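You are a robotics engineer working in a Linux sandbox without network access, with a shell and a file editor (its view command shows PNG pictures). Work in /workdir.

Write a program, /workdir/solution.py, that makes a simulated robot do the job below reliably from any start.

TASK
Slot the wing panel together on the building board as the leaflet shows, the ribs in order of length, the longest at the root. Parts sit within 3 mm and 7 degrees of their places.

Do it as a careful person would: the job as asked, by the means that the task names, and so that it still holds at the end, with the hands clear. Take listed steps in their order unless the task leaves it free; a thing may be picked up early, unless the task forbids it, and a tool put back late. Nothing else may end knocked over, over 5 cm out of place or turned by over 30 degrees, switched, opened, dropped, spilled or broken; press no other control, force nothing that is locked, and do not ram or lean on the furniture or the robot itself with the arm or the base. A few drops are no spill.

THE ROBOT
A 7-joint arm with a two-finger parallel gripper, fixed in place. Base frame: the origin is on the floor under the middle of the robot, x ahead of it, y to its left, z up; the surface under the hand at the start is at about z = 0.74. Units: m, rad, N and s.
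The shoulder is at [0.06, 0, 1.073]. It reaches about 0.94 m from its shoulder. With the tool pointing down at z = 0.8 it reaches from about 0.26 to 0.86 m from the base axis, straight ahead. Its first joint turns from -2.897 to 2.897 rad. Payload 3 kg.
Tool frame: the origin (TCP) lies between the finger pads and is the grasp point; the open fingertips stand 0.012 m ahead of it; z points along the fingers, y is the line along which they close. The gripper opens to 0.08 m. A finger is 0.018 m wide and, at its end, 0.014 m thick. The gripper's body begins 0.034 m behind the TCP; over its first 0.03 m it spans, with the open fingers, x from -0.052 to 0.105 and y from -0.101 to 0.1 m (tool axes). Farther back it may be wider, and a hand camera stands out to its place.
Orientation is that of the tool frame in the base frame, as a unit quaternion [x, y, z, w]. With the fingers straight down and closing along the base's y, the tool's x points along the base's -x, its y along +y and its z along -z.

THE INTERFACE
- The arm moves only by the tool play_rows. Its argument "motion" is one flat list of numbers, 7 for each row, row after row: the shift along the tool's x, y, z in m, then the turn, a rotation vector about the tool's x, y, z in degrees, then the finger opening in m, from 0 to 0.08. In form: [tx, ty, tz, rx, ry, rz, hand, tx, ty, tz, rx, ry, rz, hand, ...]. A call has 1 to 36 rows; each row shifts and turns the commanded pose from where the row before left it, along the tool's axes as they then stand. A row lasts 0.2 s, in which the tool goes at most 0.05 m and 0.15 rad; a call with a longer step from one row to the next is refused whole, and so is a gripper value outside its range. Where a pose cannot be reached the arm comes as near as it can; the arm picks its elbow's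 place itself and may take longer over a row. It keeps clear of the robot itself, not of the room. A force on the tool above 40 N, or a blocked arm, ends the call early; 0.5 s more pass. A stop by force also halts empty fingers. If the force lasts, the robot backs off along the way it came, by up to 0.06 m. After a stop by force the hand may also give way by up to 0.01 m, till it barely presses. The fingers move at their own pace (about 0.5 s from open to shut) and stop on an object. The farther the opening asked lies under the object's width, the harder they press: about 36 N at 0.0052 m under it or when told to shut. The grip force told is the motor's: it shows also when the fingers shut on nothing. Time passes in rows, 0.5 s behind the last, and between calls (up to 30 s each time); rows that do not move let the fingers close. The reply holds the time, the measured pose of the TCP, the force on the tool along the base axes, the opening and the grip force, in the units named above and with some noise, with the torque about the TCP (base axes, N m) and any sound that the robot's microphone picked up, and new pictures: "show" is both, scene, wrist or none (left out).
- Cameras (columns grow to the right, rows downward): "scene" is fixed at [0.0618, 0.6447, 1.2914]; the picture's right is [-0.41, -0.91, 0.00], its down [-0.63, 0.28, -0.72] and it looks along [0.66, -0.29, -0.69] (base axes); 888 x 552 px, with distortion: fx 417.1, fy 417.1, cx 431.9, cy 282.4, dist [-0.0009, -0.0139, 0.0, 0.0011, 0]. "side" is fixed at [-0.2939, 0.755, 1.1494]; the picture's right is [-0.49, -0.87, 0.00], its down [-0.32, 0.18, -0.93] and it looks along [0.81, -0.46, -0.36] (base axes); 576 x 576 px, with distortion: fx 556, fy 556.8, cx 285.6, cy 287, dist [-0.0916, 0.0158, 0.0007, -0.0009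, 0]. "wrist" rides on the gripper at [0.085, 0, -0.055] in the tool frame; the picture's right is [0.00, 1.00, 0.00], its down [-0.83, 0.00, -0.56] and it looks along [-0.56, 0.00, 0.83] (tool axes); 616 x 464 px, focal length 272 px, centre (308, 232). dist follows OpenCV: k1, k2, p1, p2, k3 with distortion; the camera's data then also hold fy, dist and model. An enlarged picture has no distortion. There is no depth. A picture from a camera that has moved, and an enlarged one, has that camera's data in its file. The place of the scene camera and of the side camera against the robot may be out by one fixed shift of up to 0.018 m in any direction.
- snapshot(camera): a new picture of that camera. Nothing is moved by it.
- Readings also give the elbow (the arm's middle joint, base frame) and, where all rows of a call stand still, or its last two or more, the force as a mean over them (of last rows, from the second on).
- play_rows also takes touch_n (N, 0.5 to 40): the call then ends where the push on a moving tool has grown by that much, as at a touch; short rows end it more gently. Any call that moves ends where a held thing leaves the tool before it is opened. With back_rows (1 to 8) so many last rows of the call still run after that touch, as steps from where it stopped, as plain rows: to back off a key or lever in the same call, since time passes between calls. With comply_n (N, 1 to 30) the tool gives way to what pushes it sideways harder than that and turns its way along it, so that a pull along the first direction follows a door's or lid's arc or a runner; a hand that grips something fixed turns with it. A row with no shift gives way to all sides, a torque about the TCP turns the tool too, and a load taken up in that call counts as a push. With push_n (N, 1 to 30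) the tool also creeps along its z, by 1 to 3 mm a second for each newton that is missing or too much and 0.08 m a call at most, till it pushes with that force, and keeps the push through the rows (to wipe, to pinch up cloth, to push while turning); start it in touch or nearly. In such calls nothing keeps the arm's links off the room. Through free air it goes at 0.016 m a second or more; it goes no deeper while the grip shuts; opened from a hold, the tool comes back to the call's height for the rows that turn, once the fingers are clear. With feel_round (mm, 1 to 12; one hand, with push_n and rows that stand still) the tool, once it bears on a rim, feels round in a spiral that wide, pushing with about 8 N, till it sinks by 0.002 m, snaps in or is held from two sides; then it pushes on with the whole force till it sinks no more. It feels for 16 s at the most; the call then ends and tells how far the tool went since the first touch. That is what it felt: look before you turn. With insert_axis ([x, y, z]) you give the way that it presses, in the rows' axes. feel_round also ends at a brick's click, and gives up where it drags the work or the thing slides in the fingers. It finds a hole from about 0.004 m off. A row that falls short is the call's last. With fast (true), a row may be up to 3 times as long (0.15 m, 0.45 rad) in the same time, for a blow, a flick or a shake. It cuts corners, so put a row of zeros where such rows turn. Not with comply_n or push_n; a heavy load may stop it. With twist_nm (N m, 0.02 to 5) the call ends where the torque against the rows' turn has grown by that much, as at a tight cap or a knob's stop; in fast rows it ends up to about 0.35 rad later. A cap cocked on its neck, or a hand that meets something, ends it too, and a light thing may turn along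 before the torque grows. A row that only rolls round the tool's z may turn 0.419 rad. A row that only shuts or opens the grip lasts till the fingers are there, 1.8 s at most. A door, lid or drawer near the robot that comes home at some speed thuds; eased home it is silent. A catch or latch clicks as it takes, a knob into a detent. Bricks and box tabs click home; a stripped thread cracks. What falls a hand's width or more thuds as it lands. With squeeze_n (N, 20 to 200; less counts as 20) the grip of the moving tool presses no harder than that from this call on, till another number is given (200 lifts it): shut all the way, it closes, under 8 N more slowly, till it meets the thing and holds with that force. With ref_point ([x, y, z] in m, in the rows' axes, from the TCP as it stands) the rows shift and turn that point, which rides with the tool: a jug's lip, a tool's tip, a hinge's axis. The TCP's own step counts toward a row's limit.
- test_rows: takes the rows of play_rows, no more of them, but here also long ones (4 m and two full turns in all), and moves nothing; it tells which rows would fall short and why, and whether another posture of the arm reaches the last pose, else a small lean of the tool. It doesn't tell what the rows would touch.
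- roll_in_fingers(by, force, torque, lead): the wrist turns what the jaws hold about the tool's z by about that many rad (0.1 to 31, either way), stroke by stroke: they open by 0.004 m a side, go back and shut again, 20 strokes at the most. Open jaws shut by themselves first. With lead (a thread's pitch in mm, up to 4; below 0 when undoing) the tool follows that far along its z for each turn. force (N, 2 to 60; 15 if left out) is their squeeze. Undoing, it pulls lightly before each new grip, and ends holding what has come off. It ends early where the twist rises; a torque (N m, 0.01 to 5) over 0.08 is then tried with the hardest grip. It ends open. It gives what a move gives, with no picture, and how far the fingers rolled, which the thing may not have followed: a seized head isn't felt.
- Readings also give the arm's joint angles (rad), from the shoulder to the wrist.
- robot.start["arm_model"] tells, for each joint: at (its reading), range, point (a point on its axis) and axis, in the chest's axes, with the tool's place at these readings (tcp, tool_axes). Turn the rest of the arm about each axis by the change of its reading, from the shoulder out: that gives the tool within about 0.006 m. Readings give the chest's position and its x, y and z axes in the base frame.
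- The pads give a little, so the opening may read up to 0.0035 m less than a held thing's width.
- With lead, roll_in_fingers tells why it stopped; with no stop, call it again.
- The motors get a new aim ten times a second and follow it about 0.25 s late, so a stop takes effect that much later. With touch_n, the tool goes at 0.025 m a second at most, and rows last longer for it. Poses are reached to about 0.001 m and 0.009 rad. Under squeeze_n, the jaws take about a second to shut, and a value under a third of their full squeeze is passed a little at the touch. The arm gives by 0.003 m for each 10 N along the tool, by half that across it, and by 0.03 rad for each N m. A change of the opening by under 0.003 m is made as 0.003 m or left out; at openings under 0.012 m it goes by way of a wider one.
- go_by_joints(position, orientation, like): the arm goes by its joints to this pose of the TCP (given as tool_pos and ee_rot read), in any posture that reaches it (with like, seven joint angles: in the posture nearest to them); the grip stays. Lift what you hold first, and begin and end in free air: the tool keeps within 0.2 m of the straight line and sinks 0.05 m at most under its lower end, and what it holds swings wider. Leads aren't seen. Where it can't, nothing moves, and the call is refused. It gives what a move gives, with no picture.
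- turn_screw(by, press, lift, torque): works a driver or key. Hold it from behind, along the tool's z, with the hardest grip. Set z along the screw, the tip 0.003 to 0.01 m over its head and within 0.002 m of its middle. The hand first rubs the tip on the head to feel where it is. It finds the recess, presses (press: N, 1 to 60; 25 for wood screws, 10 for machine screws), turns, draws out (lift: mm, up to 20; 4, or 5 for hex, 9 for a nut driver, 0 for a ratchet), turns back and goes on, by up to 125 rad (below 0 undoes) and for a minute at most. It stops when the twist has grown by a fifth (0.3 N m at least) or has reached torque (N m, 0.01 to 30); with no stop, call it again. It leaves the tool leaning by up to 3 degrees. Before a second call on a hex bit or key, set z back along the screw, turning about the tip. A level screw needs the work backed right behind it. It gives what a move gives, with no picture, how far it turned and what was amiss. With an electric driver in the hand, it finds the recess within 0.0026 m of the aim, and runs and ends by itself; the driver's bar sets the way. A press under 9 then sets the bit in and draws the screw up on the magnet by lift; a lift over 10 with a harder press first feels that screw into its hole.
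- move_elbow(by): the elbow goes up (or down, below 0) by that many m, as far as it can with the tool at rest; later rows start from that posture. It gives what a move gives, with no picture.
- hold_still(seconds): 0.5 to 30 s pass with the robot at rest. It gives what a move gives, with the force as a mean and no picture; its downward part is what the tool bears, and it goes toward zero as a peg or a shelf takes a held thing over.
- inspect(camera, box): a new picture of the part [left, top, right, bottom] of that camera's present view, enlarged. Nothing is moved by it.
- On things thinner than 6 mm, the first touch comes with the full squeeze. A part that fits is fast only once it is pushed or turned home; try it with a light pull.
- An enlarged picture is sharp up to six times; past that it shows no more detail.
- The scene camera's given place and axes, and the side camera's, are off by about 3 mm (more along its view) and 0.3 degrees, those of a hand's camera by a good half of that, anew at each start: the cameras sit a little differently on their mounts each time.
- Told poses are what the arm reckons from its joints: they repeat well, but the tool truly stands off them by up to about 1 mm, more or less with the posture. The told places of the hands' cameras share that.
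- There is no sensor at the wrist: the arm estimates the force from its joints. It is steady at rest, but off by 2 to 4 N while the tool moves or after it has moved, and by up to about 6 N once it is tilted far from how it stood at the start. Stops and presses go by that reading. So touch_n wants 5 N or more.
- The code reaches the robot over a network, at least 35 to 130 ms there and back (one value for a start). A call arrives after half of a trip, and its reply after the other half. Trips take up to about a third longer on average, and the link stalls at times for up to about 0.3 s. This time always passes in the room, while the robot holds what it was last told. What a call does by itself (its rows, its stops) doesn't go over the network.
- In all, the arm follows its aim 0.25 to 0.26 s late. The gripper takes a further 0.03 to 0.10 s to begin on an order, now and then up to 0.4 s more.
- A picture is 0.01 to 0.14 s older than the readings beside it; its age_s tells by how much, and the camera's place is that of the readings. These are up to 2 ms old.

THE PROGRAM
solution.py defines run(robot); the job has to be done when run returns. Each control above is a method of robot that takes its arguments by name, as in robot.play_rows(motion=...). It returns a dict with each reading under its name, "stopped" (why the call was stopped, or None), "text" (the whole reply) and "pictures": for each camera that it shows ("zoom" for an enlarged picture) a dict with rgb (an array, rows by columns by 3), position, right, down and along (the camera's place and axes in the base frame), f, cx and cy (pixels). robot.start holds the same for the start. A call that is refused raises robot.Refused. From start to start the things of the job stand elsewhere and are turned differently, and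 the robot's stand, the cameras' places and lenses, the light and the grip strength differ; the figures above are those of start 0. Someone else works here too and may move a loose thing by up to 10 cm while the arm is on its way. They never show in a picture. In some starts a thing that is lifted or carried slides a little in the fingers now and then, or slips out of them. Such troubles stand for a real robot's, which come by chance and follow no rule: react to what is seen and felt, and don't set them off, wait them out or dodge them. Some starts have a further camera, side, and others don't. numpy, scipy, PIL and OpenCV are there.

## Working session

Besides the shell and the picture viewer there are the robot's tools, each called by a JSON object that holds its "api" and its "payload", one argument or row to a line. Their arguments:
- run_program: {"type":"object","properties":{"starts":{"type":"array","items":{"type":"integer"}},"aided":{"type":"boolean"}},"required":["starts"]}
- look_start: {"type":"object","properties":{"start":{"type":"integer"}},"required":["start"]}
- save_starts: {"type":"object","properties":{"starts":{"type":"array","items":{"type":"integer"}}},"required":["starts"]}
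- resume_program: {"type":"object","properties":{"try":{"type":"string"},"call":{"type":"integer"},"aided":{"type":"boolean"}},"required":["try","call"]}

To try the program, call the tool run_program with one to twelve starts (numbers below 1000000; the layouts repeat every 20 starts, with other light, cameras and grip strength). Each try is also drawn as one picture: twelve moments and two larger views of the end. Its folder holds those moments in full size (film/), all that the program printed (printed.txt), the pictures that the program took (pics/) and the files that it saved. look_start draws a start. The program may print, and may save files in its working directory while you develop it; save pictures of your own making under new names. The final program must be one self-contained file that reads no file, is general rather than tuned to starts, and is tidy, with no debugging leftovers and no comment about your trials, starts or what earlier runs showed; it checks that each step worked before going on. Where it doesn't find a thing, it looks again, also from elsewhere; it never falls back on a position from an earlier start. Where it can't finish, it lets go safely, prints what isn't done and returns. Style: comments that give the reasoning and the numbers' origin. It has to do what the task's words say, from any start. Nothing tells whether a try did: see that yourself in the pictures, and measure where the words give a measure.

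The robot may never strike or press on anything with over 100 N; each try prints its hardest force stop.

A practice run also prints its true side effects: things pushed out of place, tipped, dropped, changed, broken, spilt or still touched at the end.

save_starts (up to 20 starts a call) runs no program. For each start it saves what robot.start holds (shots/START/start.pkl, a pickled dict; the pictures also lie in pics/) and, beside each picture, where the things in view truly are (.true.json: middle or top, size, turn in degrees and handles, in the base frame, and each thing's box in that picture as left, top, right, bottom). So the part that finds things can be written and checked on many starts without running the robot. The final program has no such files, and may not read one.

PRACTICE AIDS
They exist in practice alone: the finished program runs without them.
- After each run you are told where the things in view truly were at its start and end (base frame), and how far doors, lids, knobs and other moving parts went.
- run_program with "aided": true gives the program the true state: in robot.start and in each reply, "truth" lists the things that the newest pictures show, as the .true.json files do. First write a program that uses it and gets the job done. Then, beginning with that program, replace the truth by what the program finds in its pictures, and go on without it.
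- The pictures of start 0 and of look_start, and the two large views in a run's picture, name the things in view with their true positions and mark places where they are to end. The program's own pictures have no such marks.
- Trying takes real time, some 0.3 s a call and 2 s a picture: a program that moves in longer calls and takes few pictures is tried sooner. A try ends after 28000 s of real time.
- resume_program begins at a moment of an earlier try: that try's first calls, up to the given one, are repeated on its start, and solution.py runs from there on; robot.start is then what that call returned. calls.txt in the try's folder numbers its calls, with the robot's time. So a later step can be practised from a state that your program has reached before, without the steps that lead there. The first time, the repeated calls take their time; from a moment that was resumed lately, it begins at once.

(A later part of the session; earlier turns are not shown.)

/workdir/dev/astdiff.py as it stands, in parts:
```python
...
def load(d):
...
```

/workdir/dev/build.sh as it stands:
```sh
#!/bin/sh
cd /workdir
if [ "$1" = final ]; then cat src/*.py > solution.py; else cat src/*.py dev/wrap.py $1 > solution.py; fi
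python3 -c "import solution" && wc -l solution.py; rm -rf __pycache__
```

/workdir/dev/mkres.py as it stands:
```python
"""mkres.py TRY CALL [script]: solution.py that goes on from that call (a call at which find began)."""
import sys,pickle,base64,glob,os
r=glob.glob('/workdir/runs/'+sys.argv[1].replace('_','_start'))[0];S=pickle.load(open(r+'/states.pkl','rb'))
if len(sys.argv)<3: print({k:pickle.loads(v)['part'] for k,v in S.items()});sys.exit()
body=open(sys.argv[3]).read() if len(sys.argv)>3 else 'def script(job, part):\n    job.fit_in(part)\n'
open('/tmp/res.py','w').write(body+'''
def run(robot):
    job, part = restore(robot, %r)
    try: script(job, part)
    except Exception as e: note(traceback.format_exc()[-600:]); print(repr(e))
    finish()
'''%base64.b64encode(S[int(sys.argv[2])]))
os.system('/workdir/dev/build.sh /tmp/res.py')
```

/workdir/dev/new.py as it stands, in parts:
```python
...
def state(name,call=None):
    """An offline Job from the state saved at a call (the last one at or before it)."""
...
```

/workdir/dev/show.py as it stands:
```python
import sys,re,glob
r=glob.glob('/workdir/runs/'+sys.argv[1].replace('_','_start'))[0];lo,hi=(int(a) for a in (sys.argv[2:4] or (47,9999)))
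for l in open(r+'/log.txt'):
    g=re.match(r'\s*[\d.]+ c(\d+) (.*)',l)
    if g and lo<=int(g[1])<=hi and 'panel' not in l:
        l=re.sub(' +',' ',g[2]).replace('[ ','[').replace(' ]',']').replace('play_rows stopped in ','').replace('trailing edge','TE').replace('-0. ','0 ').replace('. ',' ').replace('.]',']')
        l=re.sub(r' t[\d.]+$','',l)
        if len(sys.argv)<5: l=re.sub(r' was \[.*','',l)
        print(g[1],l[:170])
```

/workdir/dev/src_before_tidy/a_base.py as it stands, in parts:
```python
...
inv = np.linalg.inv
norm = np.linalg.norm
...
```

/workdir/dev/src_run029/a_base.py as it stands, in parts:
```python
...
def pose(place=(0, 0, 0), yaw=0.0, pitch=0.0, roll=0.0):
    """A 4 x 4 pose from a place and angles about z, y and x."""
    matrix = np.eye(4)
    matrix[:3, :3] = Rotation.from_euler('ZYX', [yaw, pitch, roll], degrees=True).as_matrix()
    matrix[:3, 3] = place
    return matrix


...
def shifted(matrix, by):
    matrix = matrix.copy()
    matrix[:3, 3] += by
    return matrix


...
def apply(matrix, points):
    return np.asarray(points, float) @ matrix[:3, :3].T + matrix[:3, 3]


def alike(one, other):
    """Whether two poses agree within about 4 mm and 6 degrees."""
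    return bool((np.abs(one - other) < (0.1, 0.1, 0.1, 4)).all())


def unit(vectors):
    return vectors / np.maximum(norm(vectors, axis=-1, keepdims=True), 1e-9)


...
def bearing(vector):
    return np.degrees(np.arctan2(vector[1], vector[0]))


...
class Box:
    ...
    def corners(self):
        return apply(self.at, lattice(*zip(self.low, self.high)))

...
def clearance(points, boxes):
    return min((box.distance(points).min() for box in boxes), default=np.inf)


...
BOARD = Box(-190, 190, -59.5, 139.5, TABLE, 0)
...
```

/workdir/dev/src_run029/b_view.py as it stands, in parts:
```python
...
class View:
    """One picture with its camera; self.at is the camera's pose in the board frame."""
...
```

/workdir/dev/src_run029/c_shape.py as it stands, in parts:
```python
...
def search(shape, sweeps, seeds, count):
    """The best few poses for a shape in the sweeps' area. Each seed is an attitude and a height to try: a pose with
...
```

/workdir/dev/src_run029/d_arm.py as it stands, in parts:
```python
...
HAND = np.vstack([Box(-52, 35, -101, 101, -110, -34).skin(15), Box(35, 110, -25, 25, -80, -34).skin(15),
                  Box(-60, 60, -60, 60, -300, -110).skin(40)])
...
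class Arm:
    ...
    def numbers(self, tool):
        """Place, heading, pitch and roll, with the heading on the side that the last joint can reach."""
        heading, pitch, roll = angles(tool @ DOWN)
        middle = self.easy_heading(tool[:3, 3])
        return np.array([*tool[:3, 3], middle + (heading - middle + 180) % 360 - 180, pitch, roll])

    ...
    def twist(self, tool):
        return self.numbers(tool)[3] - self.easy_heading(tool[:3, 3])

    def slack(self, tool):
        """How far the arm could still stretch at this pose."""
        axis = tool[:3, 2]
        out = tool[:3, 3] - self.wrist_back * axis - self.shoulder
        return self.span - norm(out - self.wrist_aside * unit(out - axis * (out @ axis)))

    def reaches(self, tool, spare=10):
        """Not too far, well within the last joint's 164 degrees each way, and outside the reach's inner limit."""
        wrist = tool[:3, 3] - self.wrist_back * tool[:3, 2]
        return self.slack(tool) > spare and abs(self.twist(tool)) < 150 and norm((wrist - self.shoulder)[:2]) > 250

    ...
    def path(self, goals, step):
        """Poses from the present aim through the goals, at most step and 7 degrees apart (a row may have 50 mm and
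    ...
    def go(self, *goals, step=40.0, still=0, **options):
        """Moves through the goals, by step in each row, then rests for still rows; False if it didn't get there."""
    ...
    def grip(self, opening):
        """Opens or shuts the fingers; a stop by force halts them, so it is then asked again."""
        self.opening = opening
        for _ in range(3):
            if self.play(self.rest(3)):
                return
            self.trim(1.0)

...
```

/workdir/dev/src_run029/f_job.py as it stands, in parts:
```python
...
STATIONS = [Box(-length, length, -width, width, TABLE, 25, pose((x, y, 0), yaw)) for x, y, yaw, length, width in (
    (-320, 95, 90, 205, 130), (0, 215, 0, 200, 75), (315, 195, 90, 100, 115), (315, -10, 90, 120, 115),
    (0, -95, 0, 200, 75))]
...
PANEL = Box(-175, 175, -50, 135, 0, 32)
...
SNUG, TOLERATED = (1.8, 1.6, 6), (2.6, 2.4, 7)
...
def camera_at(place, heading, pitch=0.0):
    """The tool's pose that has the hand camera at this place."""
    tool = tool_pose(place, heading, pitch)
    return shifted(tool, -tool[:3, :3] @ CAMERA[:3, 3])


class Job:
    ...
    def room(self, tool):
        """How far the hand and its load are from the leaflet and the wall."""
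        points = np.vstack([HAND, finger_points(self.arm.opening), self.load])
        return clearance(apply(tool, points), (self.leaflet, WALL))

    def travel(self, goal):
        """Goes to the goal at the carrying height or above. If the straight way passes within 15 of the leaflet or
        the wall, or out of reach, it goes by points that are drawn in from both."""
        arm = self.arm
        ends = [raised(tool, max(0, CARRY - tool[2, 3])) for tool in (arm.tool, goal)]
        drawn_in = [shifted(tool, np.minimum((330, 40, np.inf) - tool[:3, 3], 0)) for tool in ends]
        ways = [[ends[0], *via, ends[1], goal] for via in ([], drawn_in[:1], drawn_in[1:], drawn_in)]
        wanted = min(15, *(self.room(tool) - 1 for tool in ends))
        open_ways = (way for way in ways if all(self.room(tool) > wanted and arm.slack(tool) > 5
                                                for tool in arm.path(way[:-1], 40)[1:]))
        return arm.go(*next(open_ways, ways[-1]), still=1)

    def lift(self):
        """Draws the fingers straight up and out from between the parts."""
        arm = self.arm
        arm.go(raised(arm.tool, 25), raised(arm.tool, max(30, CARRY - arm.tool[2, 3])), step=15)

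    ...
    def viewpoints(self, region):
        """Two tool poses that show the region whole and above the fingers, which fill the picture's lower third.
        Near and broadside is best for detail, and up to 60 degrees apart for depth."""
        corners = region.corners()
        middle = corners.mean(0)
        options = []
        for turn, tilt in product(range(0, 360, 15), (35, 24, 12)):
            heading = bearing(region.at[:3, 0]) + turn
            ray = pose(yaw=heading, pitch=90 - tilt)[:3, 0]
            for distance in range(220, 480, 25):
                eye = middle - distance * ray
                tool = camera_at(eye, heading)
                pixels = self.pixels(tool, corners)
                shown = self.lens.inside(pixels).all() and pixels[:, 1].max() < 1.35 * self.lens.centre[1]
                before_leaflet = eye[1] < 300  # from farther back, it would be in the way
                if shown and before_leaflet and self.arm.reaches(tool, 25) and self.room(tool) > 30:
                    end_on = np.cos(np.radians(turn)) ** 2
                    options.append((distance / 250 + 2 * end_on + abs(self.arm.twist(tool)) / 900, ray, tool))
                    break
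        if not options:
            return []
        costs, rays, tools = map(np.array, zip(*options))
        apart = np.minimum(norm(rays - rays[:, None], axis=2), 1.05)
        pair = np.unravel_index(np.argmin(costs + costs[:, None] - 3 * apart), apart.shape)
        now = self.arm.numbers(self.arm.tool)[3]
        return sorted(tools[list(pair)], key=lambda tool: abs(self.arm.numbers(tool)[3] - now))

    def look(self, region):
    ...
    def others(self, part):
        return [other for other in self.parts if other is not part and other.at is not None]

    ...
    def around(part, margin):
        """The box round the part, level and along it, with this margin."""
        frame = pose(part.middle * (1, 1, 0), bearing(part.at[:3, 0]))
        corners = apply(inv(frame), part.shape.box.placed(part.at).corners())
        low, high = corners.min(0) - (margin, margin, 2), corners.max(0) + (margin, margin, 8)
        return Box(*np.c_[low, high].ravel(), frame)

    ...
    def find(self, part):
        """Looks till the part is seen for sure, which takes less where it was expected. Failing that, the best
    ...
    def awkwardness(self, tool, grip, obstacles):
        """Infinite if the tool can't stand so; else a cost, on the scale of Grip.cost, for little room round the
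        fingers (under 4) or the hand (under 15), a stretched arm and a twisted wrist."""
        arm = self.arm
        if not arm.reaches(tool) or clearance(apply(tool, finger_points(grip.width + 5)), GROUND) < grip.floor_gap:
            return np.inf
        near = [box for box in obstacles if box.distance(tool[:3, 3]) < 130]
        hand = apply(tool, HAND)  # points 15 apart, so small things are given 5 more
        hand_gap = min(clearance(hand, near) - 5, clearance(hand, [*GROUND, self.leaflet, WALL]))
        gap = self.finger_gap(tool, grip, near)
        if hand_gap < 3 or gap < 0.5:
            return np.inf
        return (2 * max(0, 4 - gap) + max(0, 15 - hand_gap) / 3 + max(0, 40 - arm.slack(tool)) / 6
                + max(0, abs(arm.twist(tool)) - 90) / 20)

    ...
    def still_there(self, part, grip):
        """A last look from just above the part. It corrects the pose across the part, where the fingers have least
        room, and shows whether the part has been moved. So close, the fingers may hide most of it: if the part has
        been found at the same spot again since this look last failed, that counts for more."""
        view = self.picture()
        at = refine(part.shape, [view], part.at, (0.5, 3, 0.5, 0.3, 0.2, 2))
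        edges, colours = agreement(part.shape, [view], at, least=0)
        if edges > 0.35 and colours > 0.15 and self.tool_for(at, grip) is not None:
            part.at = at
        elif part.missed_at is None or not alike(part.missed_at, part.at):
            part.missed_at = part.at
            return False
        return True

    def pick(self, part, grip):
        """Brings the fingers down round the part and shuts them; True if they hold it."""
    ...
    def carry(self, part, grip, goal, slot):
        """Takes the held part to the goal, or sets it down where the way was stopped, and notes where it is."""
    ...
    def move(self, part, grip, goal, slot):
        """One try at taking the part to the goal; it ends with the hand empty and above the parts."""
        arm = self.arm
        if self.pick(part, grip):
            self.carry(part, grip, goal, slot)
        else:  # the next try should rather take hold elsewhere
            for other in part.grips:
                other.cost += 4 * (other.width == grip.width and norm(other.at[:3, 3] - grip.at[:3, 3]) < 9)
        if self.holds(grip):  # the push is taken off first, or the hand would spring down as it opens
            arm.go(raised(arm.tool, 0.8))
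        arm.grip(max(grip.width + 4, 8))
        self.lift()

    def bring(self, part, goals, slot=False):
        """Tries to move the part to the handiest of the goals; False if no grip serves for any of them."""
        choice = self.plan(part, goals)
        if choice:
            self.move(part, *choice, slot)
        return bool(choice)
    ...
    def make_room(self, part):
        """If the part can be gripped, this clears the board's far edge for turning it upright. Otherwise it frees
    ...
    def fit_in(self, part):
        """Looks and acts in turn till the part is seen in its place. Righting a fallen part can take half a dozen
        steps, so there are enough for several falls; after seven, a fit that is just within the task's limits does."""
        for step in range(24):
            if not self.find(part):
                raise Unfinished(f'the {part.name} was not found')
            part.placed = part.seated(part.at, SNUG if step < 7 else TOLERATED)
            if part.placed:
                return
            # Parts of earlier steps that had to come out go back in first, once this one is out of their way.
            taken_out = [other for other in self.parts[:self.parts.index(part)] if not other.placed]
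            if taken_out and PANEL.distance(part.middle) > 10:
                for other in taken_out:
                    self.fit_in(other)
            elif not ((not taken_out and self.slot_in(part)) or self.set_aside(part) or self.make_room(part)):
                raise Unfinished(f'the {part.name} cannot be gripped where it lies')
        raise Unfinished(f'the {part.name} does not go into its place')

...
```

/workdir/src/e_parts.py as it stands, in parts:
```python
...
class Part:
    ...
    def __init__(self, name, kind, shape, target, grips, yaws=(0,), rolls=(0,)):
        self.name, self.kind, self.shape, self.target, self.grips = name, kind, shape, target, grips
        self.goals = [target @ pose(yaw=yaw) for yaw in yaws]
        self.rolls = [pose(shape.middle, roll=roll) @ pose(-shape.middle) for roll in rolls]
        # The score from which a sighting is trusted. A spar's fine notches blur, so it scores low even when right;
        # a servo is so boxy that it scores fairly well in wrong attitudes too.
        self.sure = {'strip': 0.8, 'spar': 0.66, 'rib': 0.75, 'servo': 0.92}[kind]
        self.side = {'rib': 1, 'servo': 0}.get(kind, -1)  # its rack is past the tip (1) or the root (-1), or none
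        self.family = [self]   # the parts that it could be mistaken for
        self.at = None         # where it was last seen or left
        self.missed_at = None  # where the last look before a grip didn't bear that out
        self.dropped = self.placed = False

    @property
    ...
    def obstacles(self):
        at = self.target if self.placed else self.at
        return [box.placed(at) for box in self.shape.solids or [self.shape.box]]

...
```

{"api": "run_program", "payload": {
  "starts": [66,63,72,64]
}}

```text
start 66: the program ran to its end; ended at 1970 s after 815 calls; force stops 0; side effects: none; picture: runs/030_start66/film.png
truly, at the start (base frame, m): main spar middle [0.259, 0.622, 0.757], turned 45.0 degrees; low spar middle [0.282, 0.599, 0.755], turned 45.0 degrees; trailing edge middle [0.36, 0.521, 0.752], turned 45.0 degrees; leading edge middle [0.332, 0.549, 0.753], turned 45.0 degrees; carbon spar middle [0.306, 0.575, 0.751], turned 45.0 degrees; wing rib middle [0.684, 0.076, 0.759], turned 45.0 degrees; wing rib middle [0.791, 0.211, 0.759], turned 45.0 degrees; wing rib middle [0.622, 0.127, 0.759], turned 45.0 degrees; wing rib middle [0.814, 0.178, 0.759], turned 45.0 degrees; wing rib middle [0.702, 0.038, 0.759], turned 45.0 degrees; wing rib middle [0.643, 0.092, 0.759], turned 45.0 degrees; wing rib middle [0.75, 0.227, 0.759], turned 45.0 degrees; wing servo middle [0.491, 0.551, 0.755], turned 163.0 degrees; wing servo middle [0.899, 0.178, 0.755], turned 10.0 degrees
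truly, at the end (base frame, m): main spar middle [0.452, 0.288, 0.759], turned 135.0 degrees; low spar middle [0.477, 0.314, 0.757], turned 135.0 degrees; trailing edge middle [0.521, 0.358, 0.754], turned 127.0 degrees; leading edge middle [0.426, 0.263, 0.759], turned 135.0 degrees; carbon spar middle [0.451, 0.289, 0.774], turned 135.0 degrees; wing rib middle [0.37, 0.419, 0.763], turned 45.0 degrees; wing rib middle [0.403, 0.381, 0.763], turned 45.0 degrees; wing rib middle [0.436, 0.344, 0.763], turned 45.0 degrees; wing rib middle [0.469, 0.306, 0.763], turned 45.0 degrees; wing rib middle [0.501, 0.268, 0.763], turned 45.0 degrees; wing rib middle [0.534, 0.23, 0.763], turned 45.0 degrees; wing rib middle [0.567, 0.192, 0.763], turned 45.0 degrees; wing servo middle [0.517, 0.248, 0.766], turned -45.0 degrees; wing servo middle [0.411, 0.354, 0.766], turned -45.0 degrees; wing leaflet middle [0.791, 0.493, 0.873], turned -45.0 degrees

start 63: the program ran to its end; ended at 2581 s after 1029 calls; force stops 0; side effects: none; picture: runs/030_start63/film.png
truly, at the start (base frame, m): main spar middle [0.154, 0.682, 0.749], turned 48.0 degrees; low spar middle [0.211, 0.67, 0.755], turned 45.0 degrees; trailing edge middle [0.289, 0.592, 0.752], turned 45.0 degrees; leading edge middle [0.261, 0.62, 0.753], turned 45.0 degrees; carbon spar middle [0.235, 0.646, 0.751], turned 45.0 degrees; wing rib middle [0.613, 0.147, 0.759], turned 45.0 degrees; wing rib middle [0.72, 0.282, 0.759], turned 45.0 degrees; wing rib middle [0.555, 0.184, 0.759], turned 52.0 degrees; wing rib middle [0.744, 0.249, 0.759], turned 45.0 degrees; wing rib middle [0.632, 0.108, 0.759], turned 45.0 degrees; wing rib middle [0.573, 0.162, 0.759], turned 45.0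 degrees; wing rib middle [0.68, 0.298, 0.759], turned 45.0 degrees; wing servo middle [0.495, 0.548, 0.755], turned -40.0 degrees; wing servo middle [0.333, 0.278, 0.755], turned 136.0 degrees
truly, at the end (base frame, m): main spar middle [0.381, 0.359, 0.759], turned 135.0 degrees; low spar middle [0.406, 0.385, 0.757], turned -45.0 degrees; trailing edge middle [0.451, 0.429, 0.754], turned 127.0 degrees; leading edge middle [0.354, 0.334, 0.759], turned 135.0 degrees; carbon spar middle [0.381, 0.36, 0.774], turned 135.0 degrees; wing rib middle [0.299, 0.49, 0.763], turned 44.0 degrees; wing rib middle [0.332, 0.452, 0.763], turned 44.0 degrees; wing rib middle [0.365, 0.414, 0.763], turned 44.0 degrees; wing rib middle [0.398, 0.376, 0.763], turned 44.0 degrees; wing rib middle [0.431, 0.339, 0.763], turned 46.0 degrees; wing rib middle [0.463, 0.301, 0.763], turned 44.0 degrees; wing rib middle [0.496, 0.263, 0.763], turned 44.0 degrees; wing servo middle [0.446, 0.319, 0.766], turned -45.0 degrees; wing servo middle [0.34, 0.425, 0.766], turned -45.0 degrees; wing leaflet middle [0.693, 0.59, 0.873], turned -47.0 degrees

start 72: the program ran to its end; ended at 1655 s after 796 calls; force stops 0; side effects: none; picture: runs/030_start72/film.png
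truly, at the start (base frame, m): main spar middle [0.523, 0.457, 0.757], turned 0.0 degrees; low spar middle [0.526, 0.42, 0.755], turned -2.0 degrees; trailing edge middle [0.523, 0.314, 0.752], turned 0.0 degrees; leading edge middle [0.526, 0.347, 0.753], turned -1.0 degrees; carbon spar middle [0.523, 0.39, 0.751], turned 0.0 degrees; wing rib middle [0.437, -0.23, 0.759], turned 0.0 degrees; wing rib middle [0.609, -0.21, 0.759], turned 0.0 degrees; wing rib middle [0.43, -0.15, 0.759], turned 0.0 degrees; wing rib middle [0.602, -0.25, 0.759], turned 0.0 degrees; wing rib middle [0.423, -0.27, 0.759], turned 0.0 degrees; wing rib middle [0.42, -0.19, 0.759], turned 0.0 degrees; wing rib middle [0.591, -0.17, 0.759], turned 0.0 degrees; wing servo middle [0.593, 0.099, 0.755], turned -100.0 degrees; wing servo middle [0.611, 0.006, 0.755], turned -93.0 degrees
truly, at the end (base frame, m): main spar middle [0.423, 0.086, 0.759], turned -90.0 degrees; low spar middle [0.459, 0.086, 0.757], turned 90.0 degrees; trailing edge middle [0.522, 0.086, 0.754], turned 82.0 degrees; leading edge middle [0.526, 0.347, 0.753], turned -1.0 degrees; carbon spar middle [0.523, 0.39, 0.751], turned 0.0 degrees; wing rib middle [0.458, 0.236, 0.763], turned 0.0 degrees; wing rib middle [0.454, 0.186, 0.763], turned 0.0 degrees; wing rib middle [0.451, 0.136, 0.763], turned 0.0 degrees; wing rib middle [0.447, 0.086, 0.763], turned 1.0 degrees; wing rib middle [0.444, 0.036, 0.763], turned 0.0 degrees; wing rib middle [0.44, -0.014, 0.763], turned 0.0 degrees; wing rib middle [0.437, -0.064, 0.763], turned 0.0 degrees; wing servo middle [0.442, 0.161, 0.766], turned -90.0 degrees; wing servo middle [0.303, 0.085, 0.755], turned -90.0 degrees
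the servo 2 does not go into its place
Stopped: the servo 2 does not go into its place. Not in place: servo 2, leading edge, carbon spar

start 64: the program ran to its end; ended at 789 s after 330 calls; force stops 0; side effects: none; picture: runs/030_start64/film.png
truly, at the start (base frame, m): main spar middle [0.277, 0.667, 0.749], turned 48.0 degrees; low spar middle [0.299, 0.644, 0.755], turned 47.0 degrees; trailing edge middle [0.374, 0.529, 0.752], turned 45.0 degrees; leading edge middle [0.372, 0.577, 0.753], turned 47.0 degrees; carbon spar middle [0.342, 0.61, 0.751], turned 45.0 degrees; wing rib middle [0.719, 0.111, 0.759], turned 45.0 degrees; wing rib middle [0.826, 0.247, 0.759], turned 45.0 degrees; wing rib middle [0.668, 0.146, 0.759], turned 47.0 degrees; wing rib middle [0.85, 0.213, 0.759], turned 45.0 degrees; wing rib middle [0.738, 0.073, 0.759], turned 45.0 degrees; wing rib middle [0.679, 0.127, 0.759], turned 45.0 degrees; wing rib middle [0.786, 0.263, 0.759], turned 45.0 degrees; wing servo middle [0.55, 0.518, 0.755], turned 37.0 degrees; wing servo middle [0.636, 0.399, 0.755], turned -19.0 degrees
truly, at the end (base frame, m): main spar middle [0.277, 0.667, 0.749], turned 48.0 degrees; low spar middle [0.299, 0.644, 0.755], turned 47.0 degrees; trailing edge middle [0.371, 0.53, 0.752], turned 58.0 degrees; leading edge middle [0.38, 0.574, 0.753], turned 57.0 degrees; carbon spar middle [0.342, 0.61, 0.751], turned 45.0 degrees; wing rib middle [0.719, 0.111, 0.759], turned 45.0 degrees; wing rib middle [0.826, 0.247, 0.759], turned 45.0 degrees; wing rib middle [0.668, 0.146, 0.759], turned 47.0 degrees; wing rib middle [0.85, 0.213, 0.759], turned 45.0 degrees; wing rib middle [0.738, 0.073, 0.759], turned 45.0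 degrees; wing rib middle [0.679, 0.127, 0.759], turned 45.0 degrees; wing rib middle [0.786, 0.263, 0.759], turned 45.0 degrees; wing servo middle [0.55, 0.518, 0.755], turned 37.0 degrees; wing servo middle [0.636, 0.399, 0.755], turned -19.0 degrees; battery deck middle [0.243, 0.709, 0.748], turned -45.0 degrees; white propeller middle [0.149, 0.694, 0.747], turned -45.0 degrees
the trailing edge does not go into its place
Stopped: the trailing edge does not go into its place. Not in place: trailing edge, brown spar, pale spar, rib 1, rib 2, rib 3, rib 4, rib 5, rib 6, rib 7, servo 1, servo 2, leading edge, carbon spar
```

```bash
cd /workdir && python3 dev/drops.py 030 | cut -c1-900
```

```text
== 030_start63 
 c58 DROP TE 112[-40 97 4 159 -1 0] P OK
 c99 DROP brown 93[-390 65 -8 91 0 -91] PF <stand> brown 94[-390 65 -8 91 0 -90] PF <stand> brown 94[-390 64 -8 91 0 -90] P c144 SLIP <stand> brown 79[-166 115 10 138 -2 -100] s <draw_out> brown 79[-185 131 6 138 -2 -89] P s <stand> brown 76[55 151 -9 -180 0 -47] s <steepen> brown 95[55 143 -10 0 0 10] P c224 SLIP brown 99[55 142 -10 0 0 -2] P OK
 c265 DROP pale 101[-241 74 7 106 -2 92] P s <stand> pale 101[54 158 -9 0 0 82] s <draw_out> pale 103[70 158 -9 0 0 86] P s <stand> pale 101[53 153 -9 0 0 54] s <steepen> pale 98[53 145 -10 0 0 20] P OK
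 c388 DROP w0 rib 1 118[172 -3 18 65 14 -74] P <park> rib 1 120[212 -8 -8 88 0 -65] s <steepen> rib 1 120[212 -8 -8 88 0 -64] s <steepen> rib 1 120[212 -8 -9 88 0 -65] s <steepen> ?0 w0 rib 1 109[211 -7 -9 93 0 -59] s <steepen> rib 1 108[211 -7 -9 93 0 -59] s <steepen> rib 1 114[202 -8 -9 90 0 -46] s <steepen> rib 1 113[202 -7 -9 90 0 -46] s <steepen> rib 1 109[199 -8 -10 94 0 0] P OK
 c652 DROP rib 6 121[108 0 10 92 4 -44] PF P s <stand> rib 6 111[117 143 -10 179 0 0] P OK
 c773 DROP servo 2 109[69 66 10 69 -12 87] P <park> rib 6 106[-123 200 -10 -180 0 0] P <park> rib 5 102[20 -120 -10 180 0 0] P <park> servo 2 112[-14 201 -4 89 0 90] P OK
 c993 DROP carbon 99[-164 55 20 130 10 -4] P OK
== 030_start64 
 c59 DROP TE 115[-215 67 2 96 -2 89] s <topple> TE 116[-226 65 2 97 -1 90] s <topple> TE 123[-230 64 -2 103 -2 31] PF PF PF PF PF PF PF PF PF PF PF PF PF PF PF PF PF PF PF PF PF **FAILED c329 the trailing edge does not go into its place
== 030_start66 
 c58 DROP TE 120[-130 97 4 125 0 -31] P P OK
 c121 DROP brown 82[-222 57 6 123 -2 47] s <steepen> brown 87[-220 58 8 122 -1 50] s <steepen> brown 80[-217 60 6 120 -2 37] P OK
 c194 DROP pale 101[-75 52 1 162 0 89] P s <stand> pale 85[0 -65 -10 180 0 10] P OK
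 c283 DROP rib 2 117[64 84 12 88 11 -89] P <park> rib 2 128[29 -106 -9 180 0 -90] P s <stand> rib 2 117[-31 -72 -9 0 0 -48] s <steepen> rib 2 111[-31 -63 -10 0 0 0] P OK
 c389 DROP rib 3 122[125 -12 22 98 6 -89] P s <stand> rib 3 97[28 -69 -12 0 0 -40] s <steepen> rib 3 122[28 -65 -10 0 0 -19] P OK
 c535 DROP rib 7 128[214 89 -8 96 0 90] P s <stand> rib 7 116[27 -64 -10 -180 0 0] P OK
 c639 DROP ?50 servo 2 102[-146 202 -4 -99 0 90] P <prop_up> servo 2 110[23 -83 -5 180 0 61] P <prop_up> servo 2 119[-76 164 -4 0 0 66] P <prop_up> servo 2 114[-160 -72 -9 -180 0 0] P OK
 c776 DROP carbon 97[-258 85 -3 105 0 0] P OK
== 030_start72 
 c56 DROP TE 110[-61 112 8 143 0 90] s <topple> TE 118[-54 122 8 143 0 90] s <topple> TE 115[-47 131 8 143 0 90] s <topple> TE 113[-37 145 7 144 3 -86] s <topple> TE 109[-32 154 2 144 3 -18] P OK
 c160 DROP brown 77[-164 45 10 139 0 90] P <park> servo 1 112[-1 200 -9 90 0 1] P <park> servo 2 109[1 -119 -11 90 0 0] PF <stand> brown 77[-164 46 10 139 0 90] P s <stand> brown 78[55 150 -9 0 0 44] PF s <steepen> brown 83[54 145 -10 0 0 21] P OK
 c412 DROP rib 4 129[20 12 18 89 6 0] P OK **FAILED c795 the servo 2 does not go into its place
```

```bash
cd /workdir && python3 dev/show.py 030_72 520 590 | cut -c1-150; echo ...; python3 dev/show.py 030_64 95 150 | cut -c1-150
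```

```text
524  seat [-0.5 0.4 0.2] [-0.3 0.1 6.4]
532 close servo 1 True 112 [-75.6 18.6 1.6 89.7 -0.1 -0.6] 112
532 DONE servo 1
533  TEXT out of reach, approached as far as the arm can: row 5 (row 5: the arm would meet the robot's body; short by 0.02 m and 0.035 rad)
536  TEXT out of reach, approached as far as the arm can: row 3 (row 3: the arm would meet the robot's body; short by 0.003 m and 0.122 rad)
538 close servo 2 True 124 [-2.1 -120.8 -12.8 90.6 0.4 -1] 124 120
538  plan [0 0 25 0 0 0] 13 [75 18 1 90 0 0]
539  TEXT out of reach, approached as far as the arm can: row 2 (row 2: the arm would meet the robot's body; short by 0.005 m and 0.122 rad)
539  PICKFAIL [-2.1 -120.8 -12.8 90.6 0.4 -1] w19.8 [31.4 29.1 121]
542  TEXT out of reach, approached as far as the arm can: row 2 (row 2: the arm would meet the robot's body; short by 0.011 m and 0.035 rad)
545  TEXT out of reach, approached as far as the arm can: row 3 (row 3: the arm would meet the robot's body; short by 0.003 m and 0.122 rad)
547 close servo 2 True 124 [-2.1 -120.7 -13.5 90.6 0.5 -0.9] 124
547  plan [0 0 25 0 0 0] 13 [75 18 1 90 0 0]
548  TEXT out of reach, approached as far as the arm can: row 2 (row 2: the arm would meet the robot's body; short by 0.007 m and 0.122 rad)
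548  PICKFAIL [-2.1 -120.7 -13.5 90.6 0.5 -0.9] w19.8 [31 23.7 143.9]
551  TEXT out of reach, approached as far as the arm can: row 2 (row 2: the arm would meet the robot's body; short by 0.011 m and 0.035 rad)
554  TEXT out of reach, approached as far as the arm can: row 2 (row 2: the arm would meet the robot's body; short by 0.004 m and 0.122 rad)
557  TEXT out of reach, approached as far as the arm can: row 2 (row 2: the arm would meet the robot's body; short by 0.024 m and 0.087 rad)
560  TEXT out of reach, approached as far as the arm can: row 2 (row 2: the arm would meet the robot's body; short by 0.003 m and 0.105 rad)
562 close servo 2 True 104 [8.9 -119.9 5.9 92.5 3.8 -121.1] 104 95 94
562 close servo 2 True 104 [8.9 -119.9 5.9 92.5 3.8 -121.1] 104 95 94
562  plan None
562  plan None
562 STAND park servo 2 False
562  plan None
562  plan None
562  plan None
562 STAND prop_up servo 2 False
562  plan [4 -7 14.8 0 0 90] 29.6 [14.8 -120 -3.5 90 0 -90]
563  TEXT out of reach, approached as far as the arm can: row 2 (row 2: the arm would meet the robot's body; short by 0.007 m and 0.105 rad)
563  PICKFAIL [8.9 -119.9 5.9 92.5 3.8 -121.1] w49.0 [38.4 15.3 163.8]
565 STAND park servo 2 True
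566  TEXT out of reach, approached as far as the arm can: row 2 (row 2: the arm would meet the robot's body; short by 0.013 m and 0.035 rad)
569  TEXT out of reach, approached as far as the arm can: row 2 (row 2: the arm would meet the robot's body; short by 0.002 m and 0.07 rad)
571 close servo 2 True 104 [7.8 -120.1 5.3 93.3 2.1 -122.9] 104 101 99
571  plan None
571  plan None
571 STAND park servo 2 False
571  plan None
571  plan None
571  plan None
571 STAND prop_up servo 2 False
571  plan [0 -10.3 7.2 -90 -70 180] 42 [14.8 200 -3.5 90 0 -90]
572  TEXT out of reach, approached as far as the arm can: row 2 (row 2: the arm would meet the robot's body; short by 0.037 m and 0.07 rad)
572  PICKFAIL [7.8 -120.1 5.3 93.3 2.1 -122.9] w49.3 [35 16.6 164.2]
574 STAND park servo 2 True
575  TEXT out of reach, approached as far as the arm can: row 2 (row 2: the arm would meet the robot's body; short by 0.014 m and 0.035 rad)
578  TEXT out of reach, approached as far as the arm can: row 2 (row 2: the arm would meet the robot's body; short by 0.004 m and 0.122 rad)
580 close servo 2 True 103 [7.7 -119.9 6.2 93.1 2.9 -124.9] 103 102
580  plan None
580  plan None
580 STAND park servo 2 False
580  plan None
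580  plan None
580  plan None
580 STAND prop_up servo 2 False
580  plan [4 -7 14.8 0 0 90] 29.6 [14.8 -120 -3.5 90 0 -90]
581  TEXT out of reach, approached as far as the arm can: row 2 (row 2: the arm would meet the robot's body; short by 0.008 m and 0.122 rad)
581  PICKFAIL [7.7 -119.9 6.2 93.1 2.9 -124.9] w49.9 [40.7 11.5 176.1]
583 STAND park servo 2 True
584  TEXT out of reach, approached as far as the arm can: row 3 (row 3: the arm would meet the robot's body; short by 0.028 m and 0.035 rad)
587  TEXT out of reach, approached as far as the arm can: row 2 (row 2: the arm would meet the robot's body; short by 0.003 m and 0.105 rad)
589 close servo 2 True 105 [9.6 -119.5 10.2 93.2 5.4 -126.5] 105
589  plan None
589  plan None
589 STAND park servo 2 False
589  plan None
589  plan None
589  plan None
589 STAND prop_up servo 2 False
589  plan [0 -10.3 7.2 -90 -70 180] 42 [14.8 200 -3.5 90 0 -90]
590  TEXT out of reach, approached as far as the arm can: row 2 (row 2: the arm would meet the robot's body; short by 0.029 m and 0.087 rad)
590  PICKFAIL [9.6 -119.5 10.2 93.2 5.4 -126.5] w50.9 [34.1 12.2 167.9]
...
101 close TE True 123 [-230.1 63.6 -1.8 102.8 -1.5 30.8] 123 108 103
101 WIDE TE [-221.9 65.2] 55 123
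101  plan [-25 0 12.5 0 0 0] 16.0 [0 98.8 0 172 0 0]
104  stop row 6: touch [-221.6 39.4 20.2] [2.1 -0.9 0.6] w24.1
105  stop row 3: touch [-222 40.6 20.4] [2.9 -2 1.3] w24.1
105  PICKFAIL [-230.1 63.9 -2.6 102.8 -1.8 30] w24.1 [-3.6 0 13]
112 close TE True 121 [-230 63.6 -1.9 102.7 -1.4 30.5] 121 106 105
112  plan [-50 0 12.5 0 0 0] 16.0 [0 98.8 0 172 0 0]
115  stop row 6: touch [-216.1 15.4 20.3] [4 -0.3 1.9] w26.5
116  stop row 3: touch [-216.2 15.3 20.3] [1.9 -1 -0.1] w26.5
116  PICKFAIL [-229.9 63.9 -2.7 102.8 -1.8 29.5] w26.5 [-3.4 -0.9 13.7]
124 close TE True 121 [-230.1 63.6 -1.8 102.7 -1.4 30.7] 121 107 104
124  plan [-1.7 0 13.6 0 -8 0] 16.0 [0 98.8 0 172 0 0]
127  stop row 6: touch [-225.6 62.5 21.4] [2.3 -0.4 -0.9] w20.6
128  stop row 3: touch [-225.8 63 21.5] [1.6 0.3 0.5] w20.6
128  PICKFAIL [-229.5 64.1 -2.8 102.8 -1.7 29.9] w20.6 [-3.3 -0.7 12.6]
135 close TE True 120 [-230.1 63.3 -2 102.7 -1.4 30.8] 120 105 102
135  plan [-25 0 12.5 0 0 0] 16.0 [0 98.8 0 172 0 0]
138  stop row 6: touch [-222.1 40.3 20.1] [4.8 -0.6 1.3] w23.9
139  stop row 3: touch [-222.2 40 20.3] [3 -0.7 0.5] w23.9
139  PICKFAIL [-230 63.9 -2.9 102.7 -1.7 30] w23.9 [-3.9 -0.6 13.2]
146 close TE True 117 [-229.7 63.7 -2.3 102.6 -1.4 29.9] 117 104 100
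146  plan [-50 0 12.5 0 0 0] 16.0 [0 98.8 0 172 0 0]
149  stop row 6: touch [-216.1 16.4 20.3] [2.2 -1.1 -0.3] w26.0
150  stop row 3: touch [-216.1 16.4 20.4] [3.4 0.5 -0.2] w26.0
150  PICKFAIL [-229.7 64.2 -2.9 102.7 -1.7 29] w26.0 [-3.4 0 13.9]
```

```bash
cd /workdir && python3 - <<'E'
from dev.new import *
import re
T=Try('030_72'); s,p=state('030_72',533); print('shoulder',s.arm.shoulder)
def desc(tool,a):
    w=tool[:3,3]-a.wrist_back*tool[:3,2]; h=apply(tool,HAND)
    return 'tcp r %.0f z %.0f head-bearing %.0f pitch %.0f hand r %.0f'%(norm((tool[:3,3]-a.shoulder)[:2]),tool[2,3],(a.numbers(tool)[3]-bearing(tool[:3,3]-a.shoulder)),a.numbers(tool)[4],norm((h-a.shoulder)[:,:2],axis=1).min())
for e in T.sel('',528,552):
    tool=inv(np.array(e['board']))@np.array(e['tool']); print(e['call'],desc(tool,s.arm),np.round(e['q'],2).tolist())
s.lens=View(dict(rgb=np.zeros((464,616,3),np.uint8),f=272,cx=308,cy=232,position=[0,0,0],right=[1,0,0],down=[0,1,0],along=[0,0,1]))
for t in s.viewpoints(s.around(p,18)): print('wanted',t[:3,3],desc(t,s.arm))
# all pictures ever taken near the body
rows=[]
for r in glob.glob('runs/02[5-9]_*')+glob.glob('runs/030_*'):
    if not os.path.exists(r+'/log.json'): continue
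    bad={int(m[1]) for l in open(r+'/log.txt') if 'body' in l and (m:=re.search(r' c(\d+) ',l))}
    if bad: print(r,sorted(bad)[:6])
    for e in json.load(open(r+'/log.json')):
        t=np.array(e['tool']); rad=np.hypot(t[0,3]-60,t[1,3])
        if rad<300 and not any(e['call']-k in bad for k in range(4)): rows.append((round(rad),round(t[2,3]-750),round(e['q'][3],2),round(e['q'][2],2)))
rows=sorted(set(rows)); print(len(rows),rows[:25])
E
```

```text
shoulder [  85.4 -362.7  323. ]
529 tcp r 421 z 144 head-bearing -103 pitch 0 hand r 312 [0.64, -0.04, -0.14, 2.66, -0.01, 0.52, 1.81]
532 tcp r 399 z 144 head-bearing 72 pitch -0 hand r 292 [0.74, -0.11, -0.45, 2.72, -0.09, 0.52, -1.2]
535 tcp r 278 z 133 head-bearing 92 pitch 0 hand r 177 [0.99, -0.7, -1.1, 3.03, -1.0, 0.75, -0.96]
538 tcp r 277 z 133 head-bearing 86 pitch 0 hand r 175 [1.0, -0.71, -1.11, 3.03, -1.01, 0.76, -0.84]
544 tcp r 272 z 156 head-bearing 88 pitch 0 hand r 171 [1.0, -0.9, -1.09, 3.03, -1.02, 0.96, -0.85]
547 tcp r 272 z 155 head-bearing 82 pitch 0 hand r 168 [1.01, -0.91, -1.1, 3.03, -1.04, 0.97, -0.75]
wanted [  40.6 -108.3  132. ] tcp r 258 z 132 head-bearing 95 pitch -0 hand r 156
wanted [ -38.9 -129.8  132. ] tcp r 264 z 132 head-bearing -103 pitch -0 hand r 156
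runs/030_start72 [217, 220, 533, 536, 539, 542]
6 [(266, 178, 3.03, -1.03), (268, 176, 3.03, -1.01), (281, 152, 3.03, -0.9), (281, 153, 3.03, 0.91), (288, 154, 3.03, 0.7), (298, 137, 3.03, 0.4)]
```

```bash
cd /workdir && python3 - <<'E'
from dev.ed import sub
sub('d', '''    def slack(self, tool):
        """How far the arm could still stretch at this pose."""
        axis = tool[:3, 2]
        out = tool[:3, 3] - self.wrist_back * axis - self.shoulder
        return self.span - norm(out - self.wrist_aside * unit(out - axis * (out @ axis)))
''', '''    def stretch(self, tool):
        """The distance from the shoulder to the wrist at this pose, with the elbow on top."""
        axis = tool[:3, 2]
        out = tool[:3, 3] - self.wrist_back * axis - self.shoulder
        return norm(out - self.wrist_aside * unit(out - axis * (out @ axis)))

    def slack(self, tool):
        """How far the arm could still stretch at this pose."""
        return self.span - self.stretch(tool)

    def cramp(self, tool):
        """By how much this pose is too near. At a stretch of about 215 the elbow is folded to its stop; to come
        nearer it has to swing aside, and the arm soon meets the robot's body."""
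        return max(0, 230 - self.stretch(tool))
''')
sub('e', '''        self.dropped = self.placed = False
''', '''        self.misses = 0        # grips in a row that failed
        self.dropped = self.placed = False
''')
sub('e', "        self.missed_at = None  # where the last look before a grip didn't bear that out", "        self.doubted = None    # where the last look before a grip didn't bear that out")
sub('f', '''        elif part.missed_at is None or not alike(part.missed_at, part.at):
            part.missed_at = part.at
''', '''        elif part.doubted is None or not alike(part.doubted, part.at):
            part.doubted = part.at
''')
sub('f', '''the wall, or out of reach, it goes by points that are drawn in from both."""''', '''the wall, or too far from or near the robot, it goes by points that are drawn in to the board's long axis."""''')
sub('f', '''        drawn_in = [shifted(tool, np.minimum((330, 40, np.inf) - tool[:3, 3], 0)) for tool in ends]
''', '''        drawn_in = [shifted(tool, (min(330 - tool[0, 3], 0), 40 - tool[1, 3], 0)) for tool in ends]
''')
sub('f', '''        open_ways = (way for way in ways if all(self.room(tool) > wanted and arm.slack(tool) > 5
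                                                for tool in arm.path(way[:-1], 40)[1:]))
        return arm.go(*next(open_ways, ways[-1]), still=1)
''', '''        cramp = 10 + max(arm.cramp(tool) for tool in ends)

        def is_open(way):
            return all(self.room(tool) > wanted and arm.slack(tool) > 5 and arm.cramp(tool) < cramp
                       for tool in arm.path(way[:-1], 40)[1:])

        return arm.go(*next(filter(is_open, ways), ways[-1]), still=1)
''')
sub('f', '''                if shown and before_leaflet and self.arm.reaches(tool, 25) and self.room(tool) > 30:
''', '''                if shown and before_leaflet and arm.reaches(tool, 25) and not arm.cramp(tool) and self.room(tool) > 30:
''')
sub('f', '''        corners = region.corners()
        middle = corners.mean(0)
        options = []
''', '''        arm, corners = self.arm, region.corners()
        middle = corners.mean(0)
        options = []
''')
sub('f', "abs(self.arm.twist(tool)) / 900", "abs(arm.twist(tool)) / 900")
sub('f', '''        now = self.arm.numbers(self.arm.tool)[3]
        return sorted(tools[list(pair)], key=lambda tool: abs(self.arm.numbers(tool)[3] - now))
''', '''        now = arm.numbers(arm.tool)[3]
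        return sorted(tools[list(pair)], key=lambda tool: abs(arm.numbers(tool)[3] - now))
''')
sub('f', "or the hand (under 15), a stretched arm and a twisted wrist.", "or the hand (under 15), a stretched or cramped arm and a twisted wrist.")
sub('f', '''                + max(0, abs(arm.twist(tool)) - 90) / 20)''', '''                + arm.cramp(tool) / 3 + max(0, abs(arm.twist(tool)) - 90) / 20)''')
sub('f', '''        if self.pick(part, grip):
            self.carry(part, grip, goal, slot)
        else:  # the next try should rather take hold elsewhere
''', '''        if self.pick(part, grip):
            part.misses = 0
            self.carry(part, grip, goal, slot)
        else:  # the next try should rather take hold elsewhere
            part.misses += 1
''')
sub('f', '''        arm.grip(max(grip.width + 4, 8))
        self.lift()
''', '''        arm.grip(max(grip.width + 4, 8))
        self.lift()
        if part.misses == 2:  # the fingers may be landing on a neighbour that has shifted since it was seen
            spot = apply(part.at, grip.at[:3, 3])
            for other in self.others(part):
                if not other.placed and clearance(spot, other.obstacles()) < 60:
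                    self.find(other)
''')
sub('f', '''        """Looks and acts in turn till the part is seen in its place. Righting a fallen part can take half a dozen
        steps, so there are enough for several falls; after seven, a fit that is just within the task's limits does."""
''', '''        """Looks and acts in turn till the part is seen in its place. Righting a fallen part can take half a dozen
        steps, so there are enough for several falls. After seven, or if the part can't be gripped again, a fit that
        is just within the task's limits does."""
''')
sub('f', '''SNUG if step < 7 else TOLERATED)
            if part.placed:
                return
''', '''SNUG if step < 7 and not part.misses else TOLERATED)
            if part.placed:
                return
            if part.misses >= 4:  # more of the same won't help
                part.misses = 0
                if self.make_room(part):
                    continue
''')
E
awk 'length>120{print FILENAME": "FNR": "length}' src/*.py; dev/build.sh final; python3 dev/names.py
python3 - <<'E'
from dev.new import *
s,p=state('030_72',533)
for e in Try('030_72').sel('',528,540):
    tool=inv(np.array(e['board']))@np.array(e['tool']); print(round(s.arm.stretch(tool)),np.round(e['q'][2:4],2).tolist(),end='; ')
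s.lens=View(dict(rgb=np.zeros((464,616,3),np.uint8),f=272,cx=308,cy=232,position=[0,0,0],right=[1,0,0],down=[0,1,0],along=[0,0,1]))
print()
for name,reg in [('servo',s.around(p,18)),('55',s.around(p,55)),('110',s.around(p,110)),*enumerate(STATIONS),('panel',PANEL),('board',BOARD)]:
    print(name,[(s.arm.numbers(t)[:4].round().astype(int).tolist(),round(s.arm.stretch(t))) for t in s.viewpoints(reg)])
for place,h,pi in (((0, -60, 360), 90, 0),((0, -60, 300), 90, 0), ((-100, -67, 115), 90, 0), ((100, -67, 115), 90, 0),((0, 20, 260), 90, 28)): print(round(s.arm.stretch(camera_at(place,h,pi))),end=' ')
E
python3 dev/mkres.py 030_64 | cut -c1-200
```

```text
1695 solution.py
unused local edges add_plate
never used []
unknown attrs {'CELL'}
334 [-0.14, 2.66]; 313 [-0.45, 2.72]; 190 [-1.1, 3.03]; 189 [-1.11, 3.03]; 
servo [([124, -86, 255, 195], 237), ([-56, -152, 290, 30], 240)]
55 [([124, -86, 255, 195], 237), ([-56, -152, 290, 30], 240)]
110 [([157, -119, 296, 180], 245), ([-56, -152, 290, 30], 240)]
0 [([-193, 95, 256, 180], 469), ([-312, 95, 388, 180], 585)]
1 [([0, 159, 153, 90], 443), ([0, 186, 217, 270], 478)]
2 [([330, 195, 176, 180], 524), ([216, 195, 215, 0], 495)]
3 [([330, -10, 176, 180], 346), ([216, -10, 215, 0], 305)]
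4 [([0, -66, 217, 90], 242), ([0, -39, 153, 270], 249)]
panel [([0, -27, 182, 90], 266), ([0, 112, 182, 270], 400)]
board [([0, -30, 161, 90], 260), ([0, 110, 161, 270], 395)]
362 335 340 298 464 {47: 'trailing edge', 61: 'trailing edge', 76: 'trailing edge', 91: 'trailing edge', 107: 'trailing edge', 118: 'trailing edge', 130: 'trailing edge', 141: 'trailing edge', 152: 'trailing edge', 163: 
```

```bash
cd /workdir && ls && ls dev && wc -l solution.py && cat dev/build.sh && cat dev/mkres.py && cat dev/mkdrop.sh
```

```text
dev
pics
runs
shots
solution.py
src
start0
again.py
astdiff.py
ba.py
base1.py
baselib.py
build.sh
closes.py
collect.py
data.py
drop.py
drops.py
e1.py
e2.py
ed.py
explib.py
fits.pkl
hull.py
mkdrop.sh
mkres.py
mont.py
names.py
new.py
offline.py
parts.py
rep.py
show.py
src_before_tidy
src_run029
tones.py
truthlib.py
vis.py
wrap.py
1695 solution.py
#!/bin/sh
cd /workdir
if [ "$1" = final ]; then cat src/*.py > solution.py; else cat src/*.py dev/wrap.py $1 > solution.py; fi
python3 -c "import solution" && wc -l solution.py; rm -rf __pycache__
"""mkres.py TRY CALL [script]: solution.py that goes on from that call (a call at which find began)."""
import sys,pickle,base64,glob,os
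r=glob.glob('/workdir/runs/'+sys.argv[1].replace('_','_start'))[0];S=pickle.load(open(r+'/states.pkl','rb'))
if len(sys.argv)<3: print({k:pickle.loads(v)['part'] for k,v in S.items()});sys.exit()
body=open(sys.argv[3]).read() if len(sys.argv)>3 else 'def script(job, part):\n    job.fit_in(part)\n'
open('/tmp/res.py','w').write(body+'''
def run(robot):
    job, part = restore(robot, %r)
    try: script(job, part)
    except Exception as e: note(traceback.format_exc()[-600:]); print(repr(e))
    finish()
'''%base64.b64encode(S[int(sys.argv[2])]))
os.system('/workdir/dev/build.sh /tmp/res.py')
#!/bin/sh
cd /workdir; sed "s/CHOICE/$1/; s/STOPAT/$2/" dev/drop.py > /tmp/drop.py; dev/build.sh /tmp/drop.py
```

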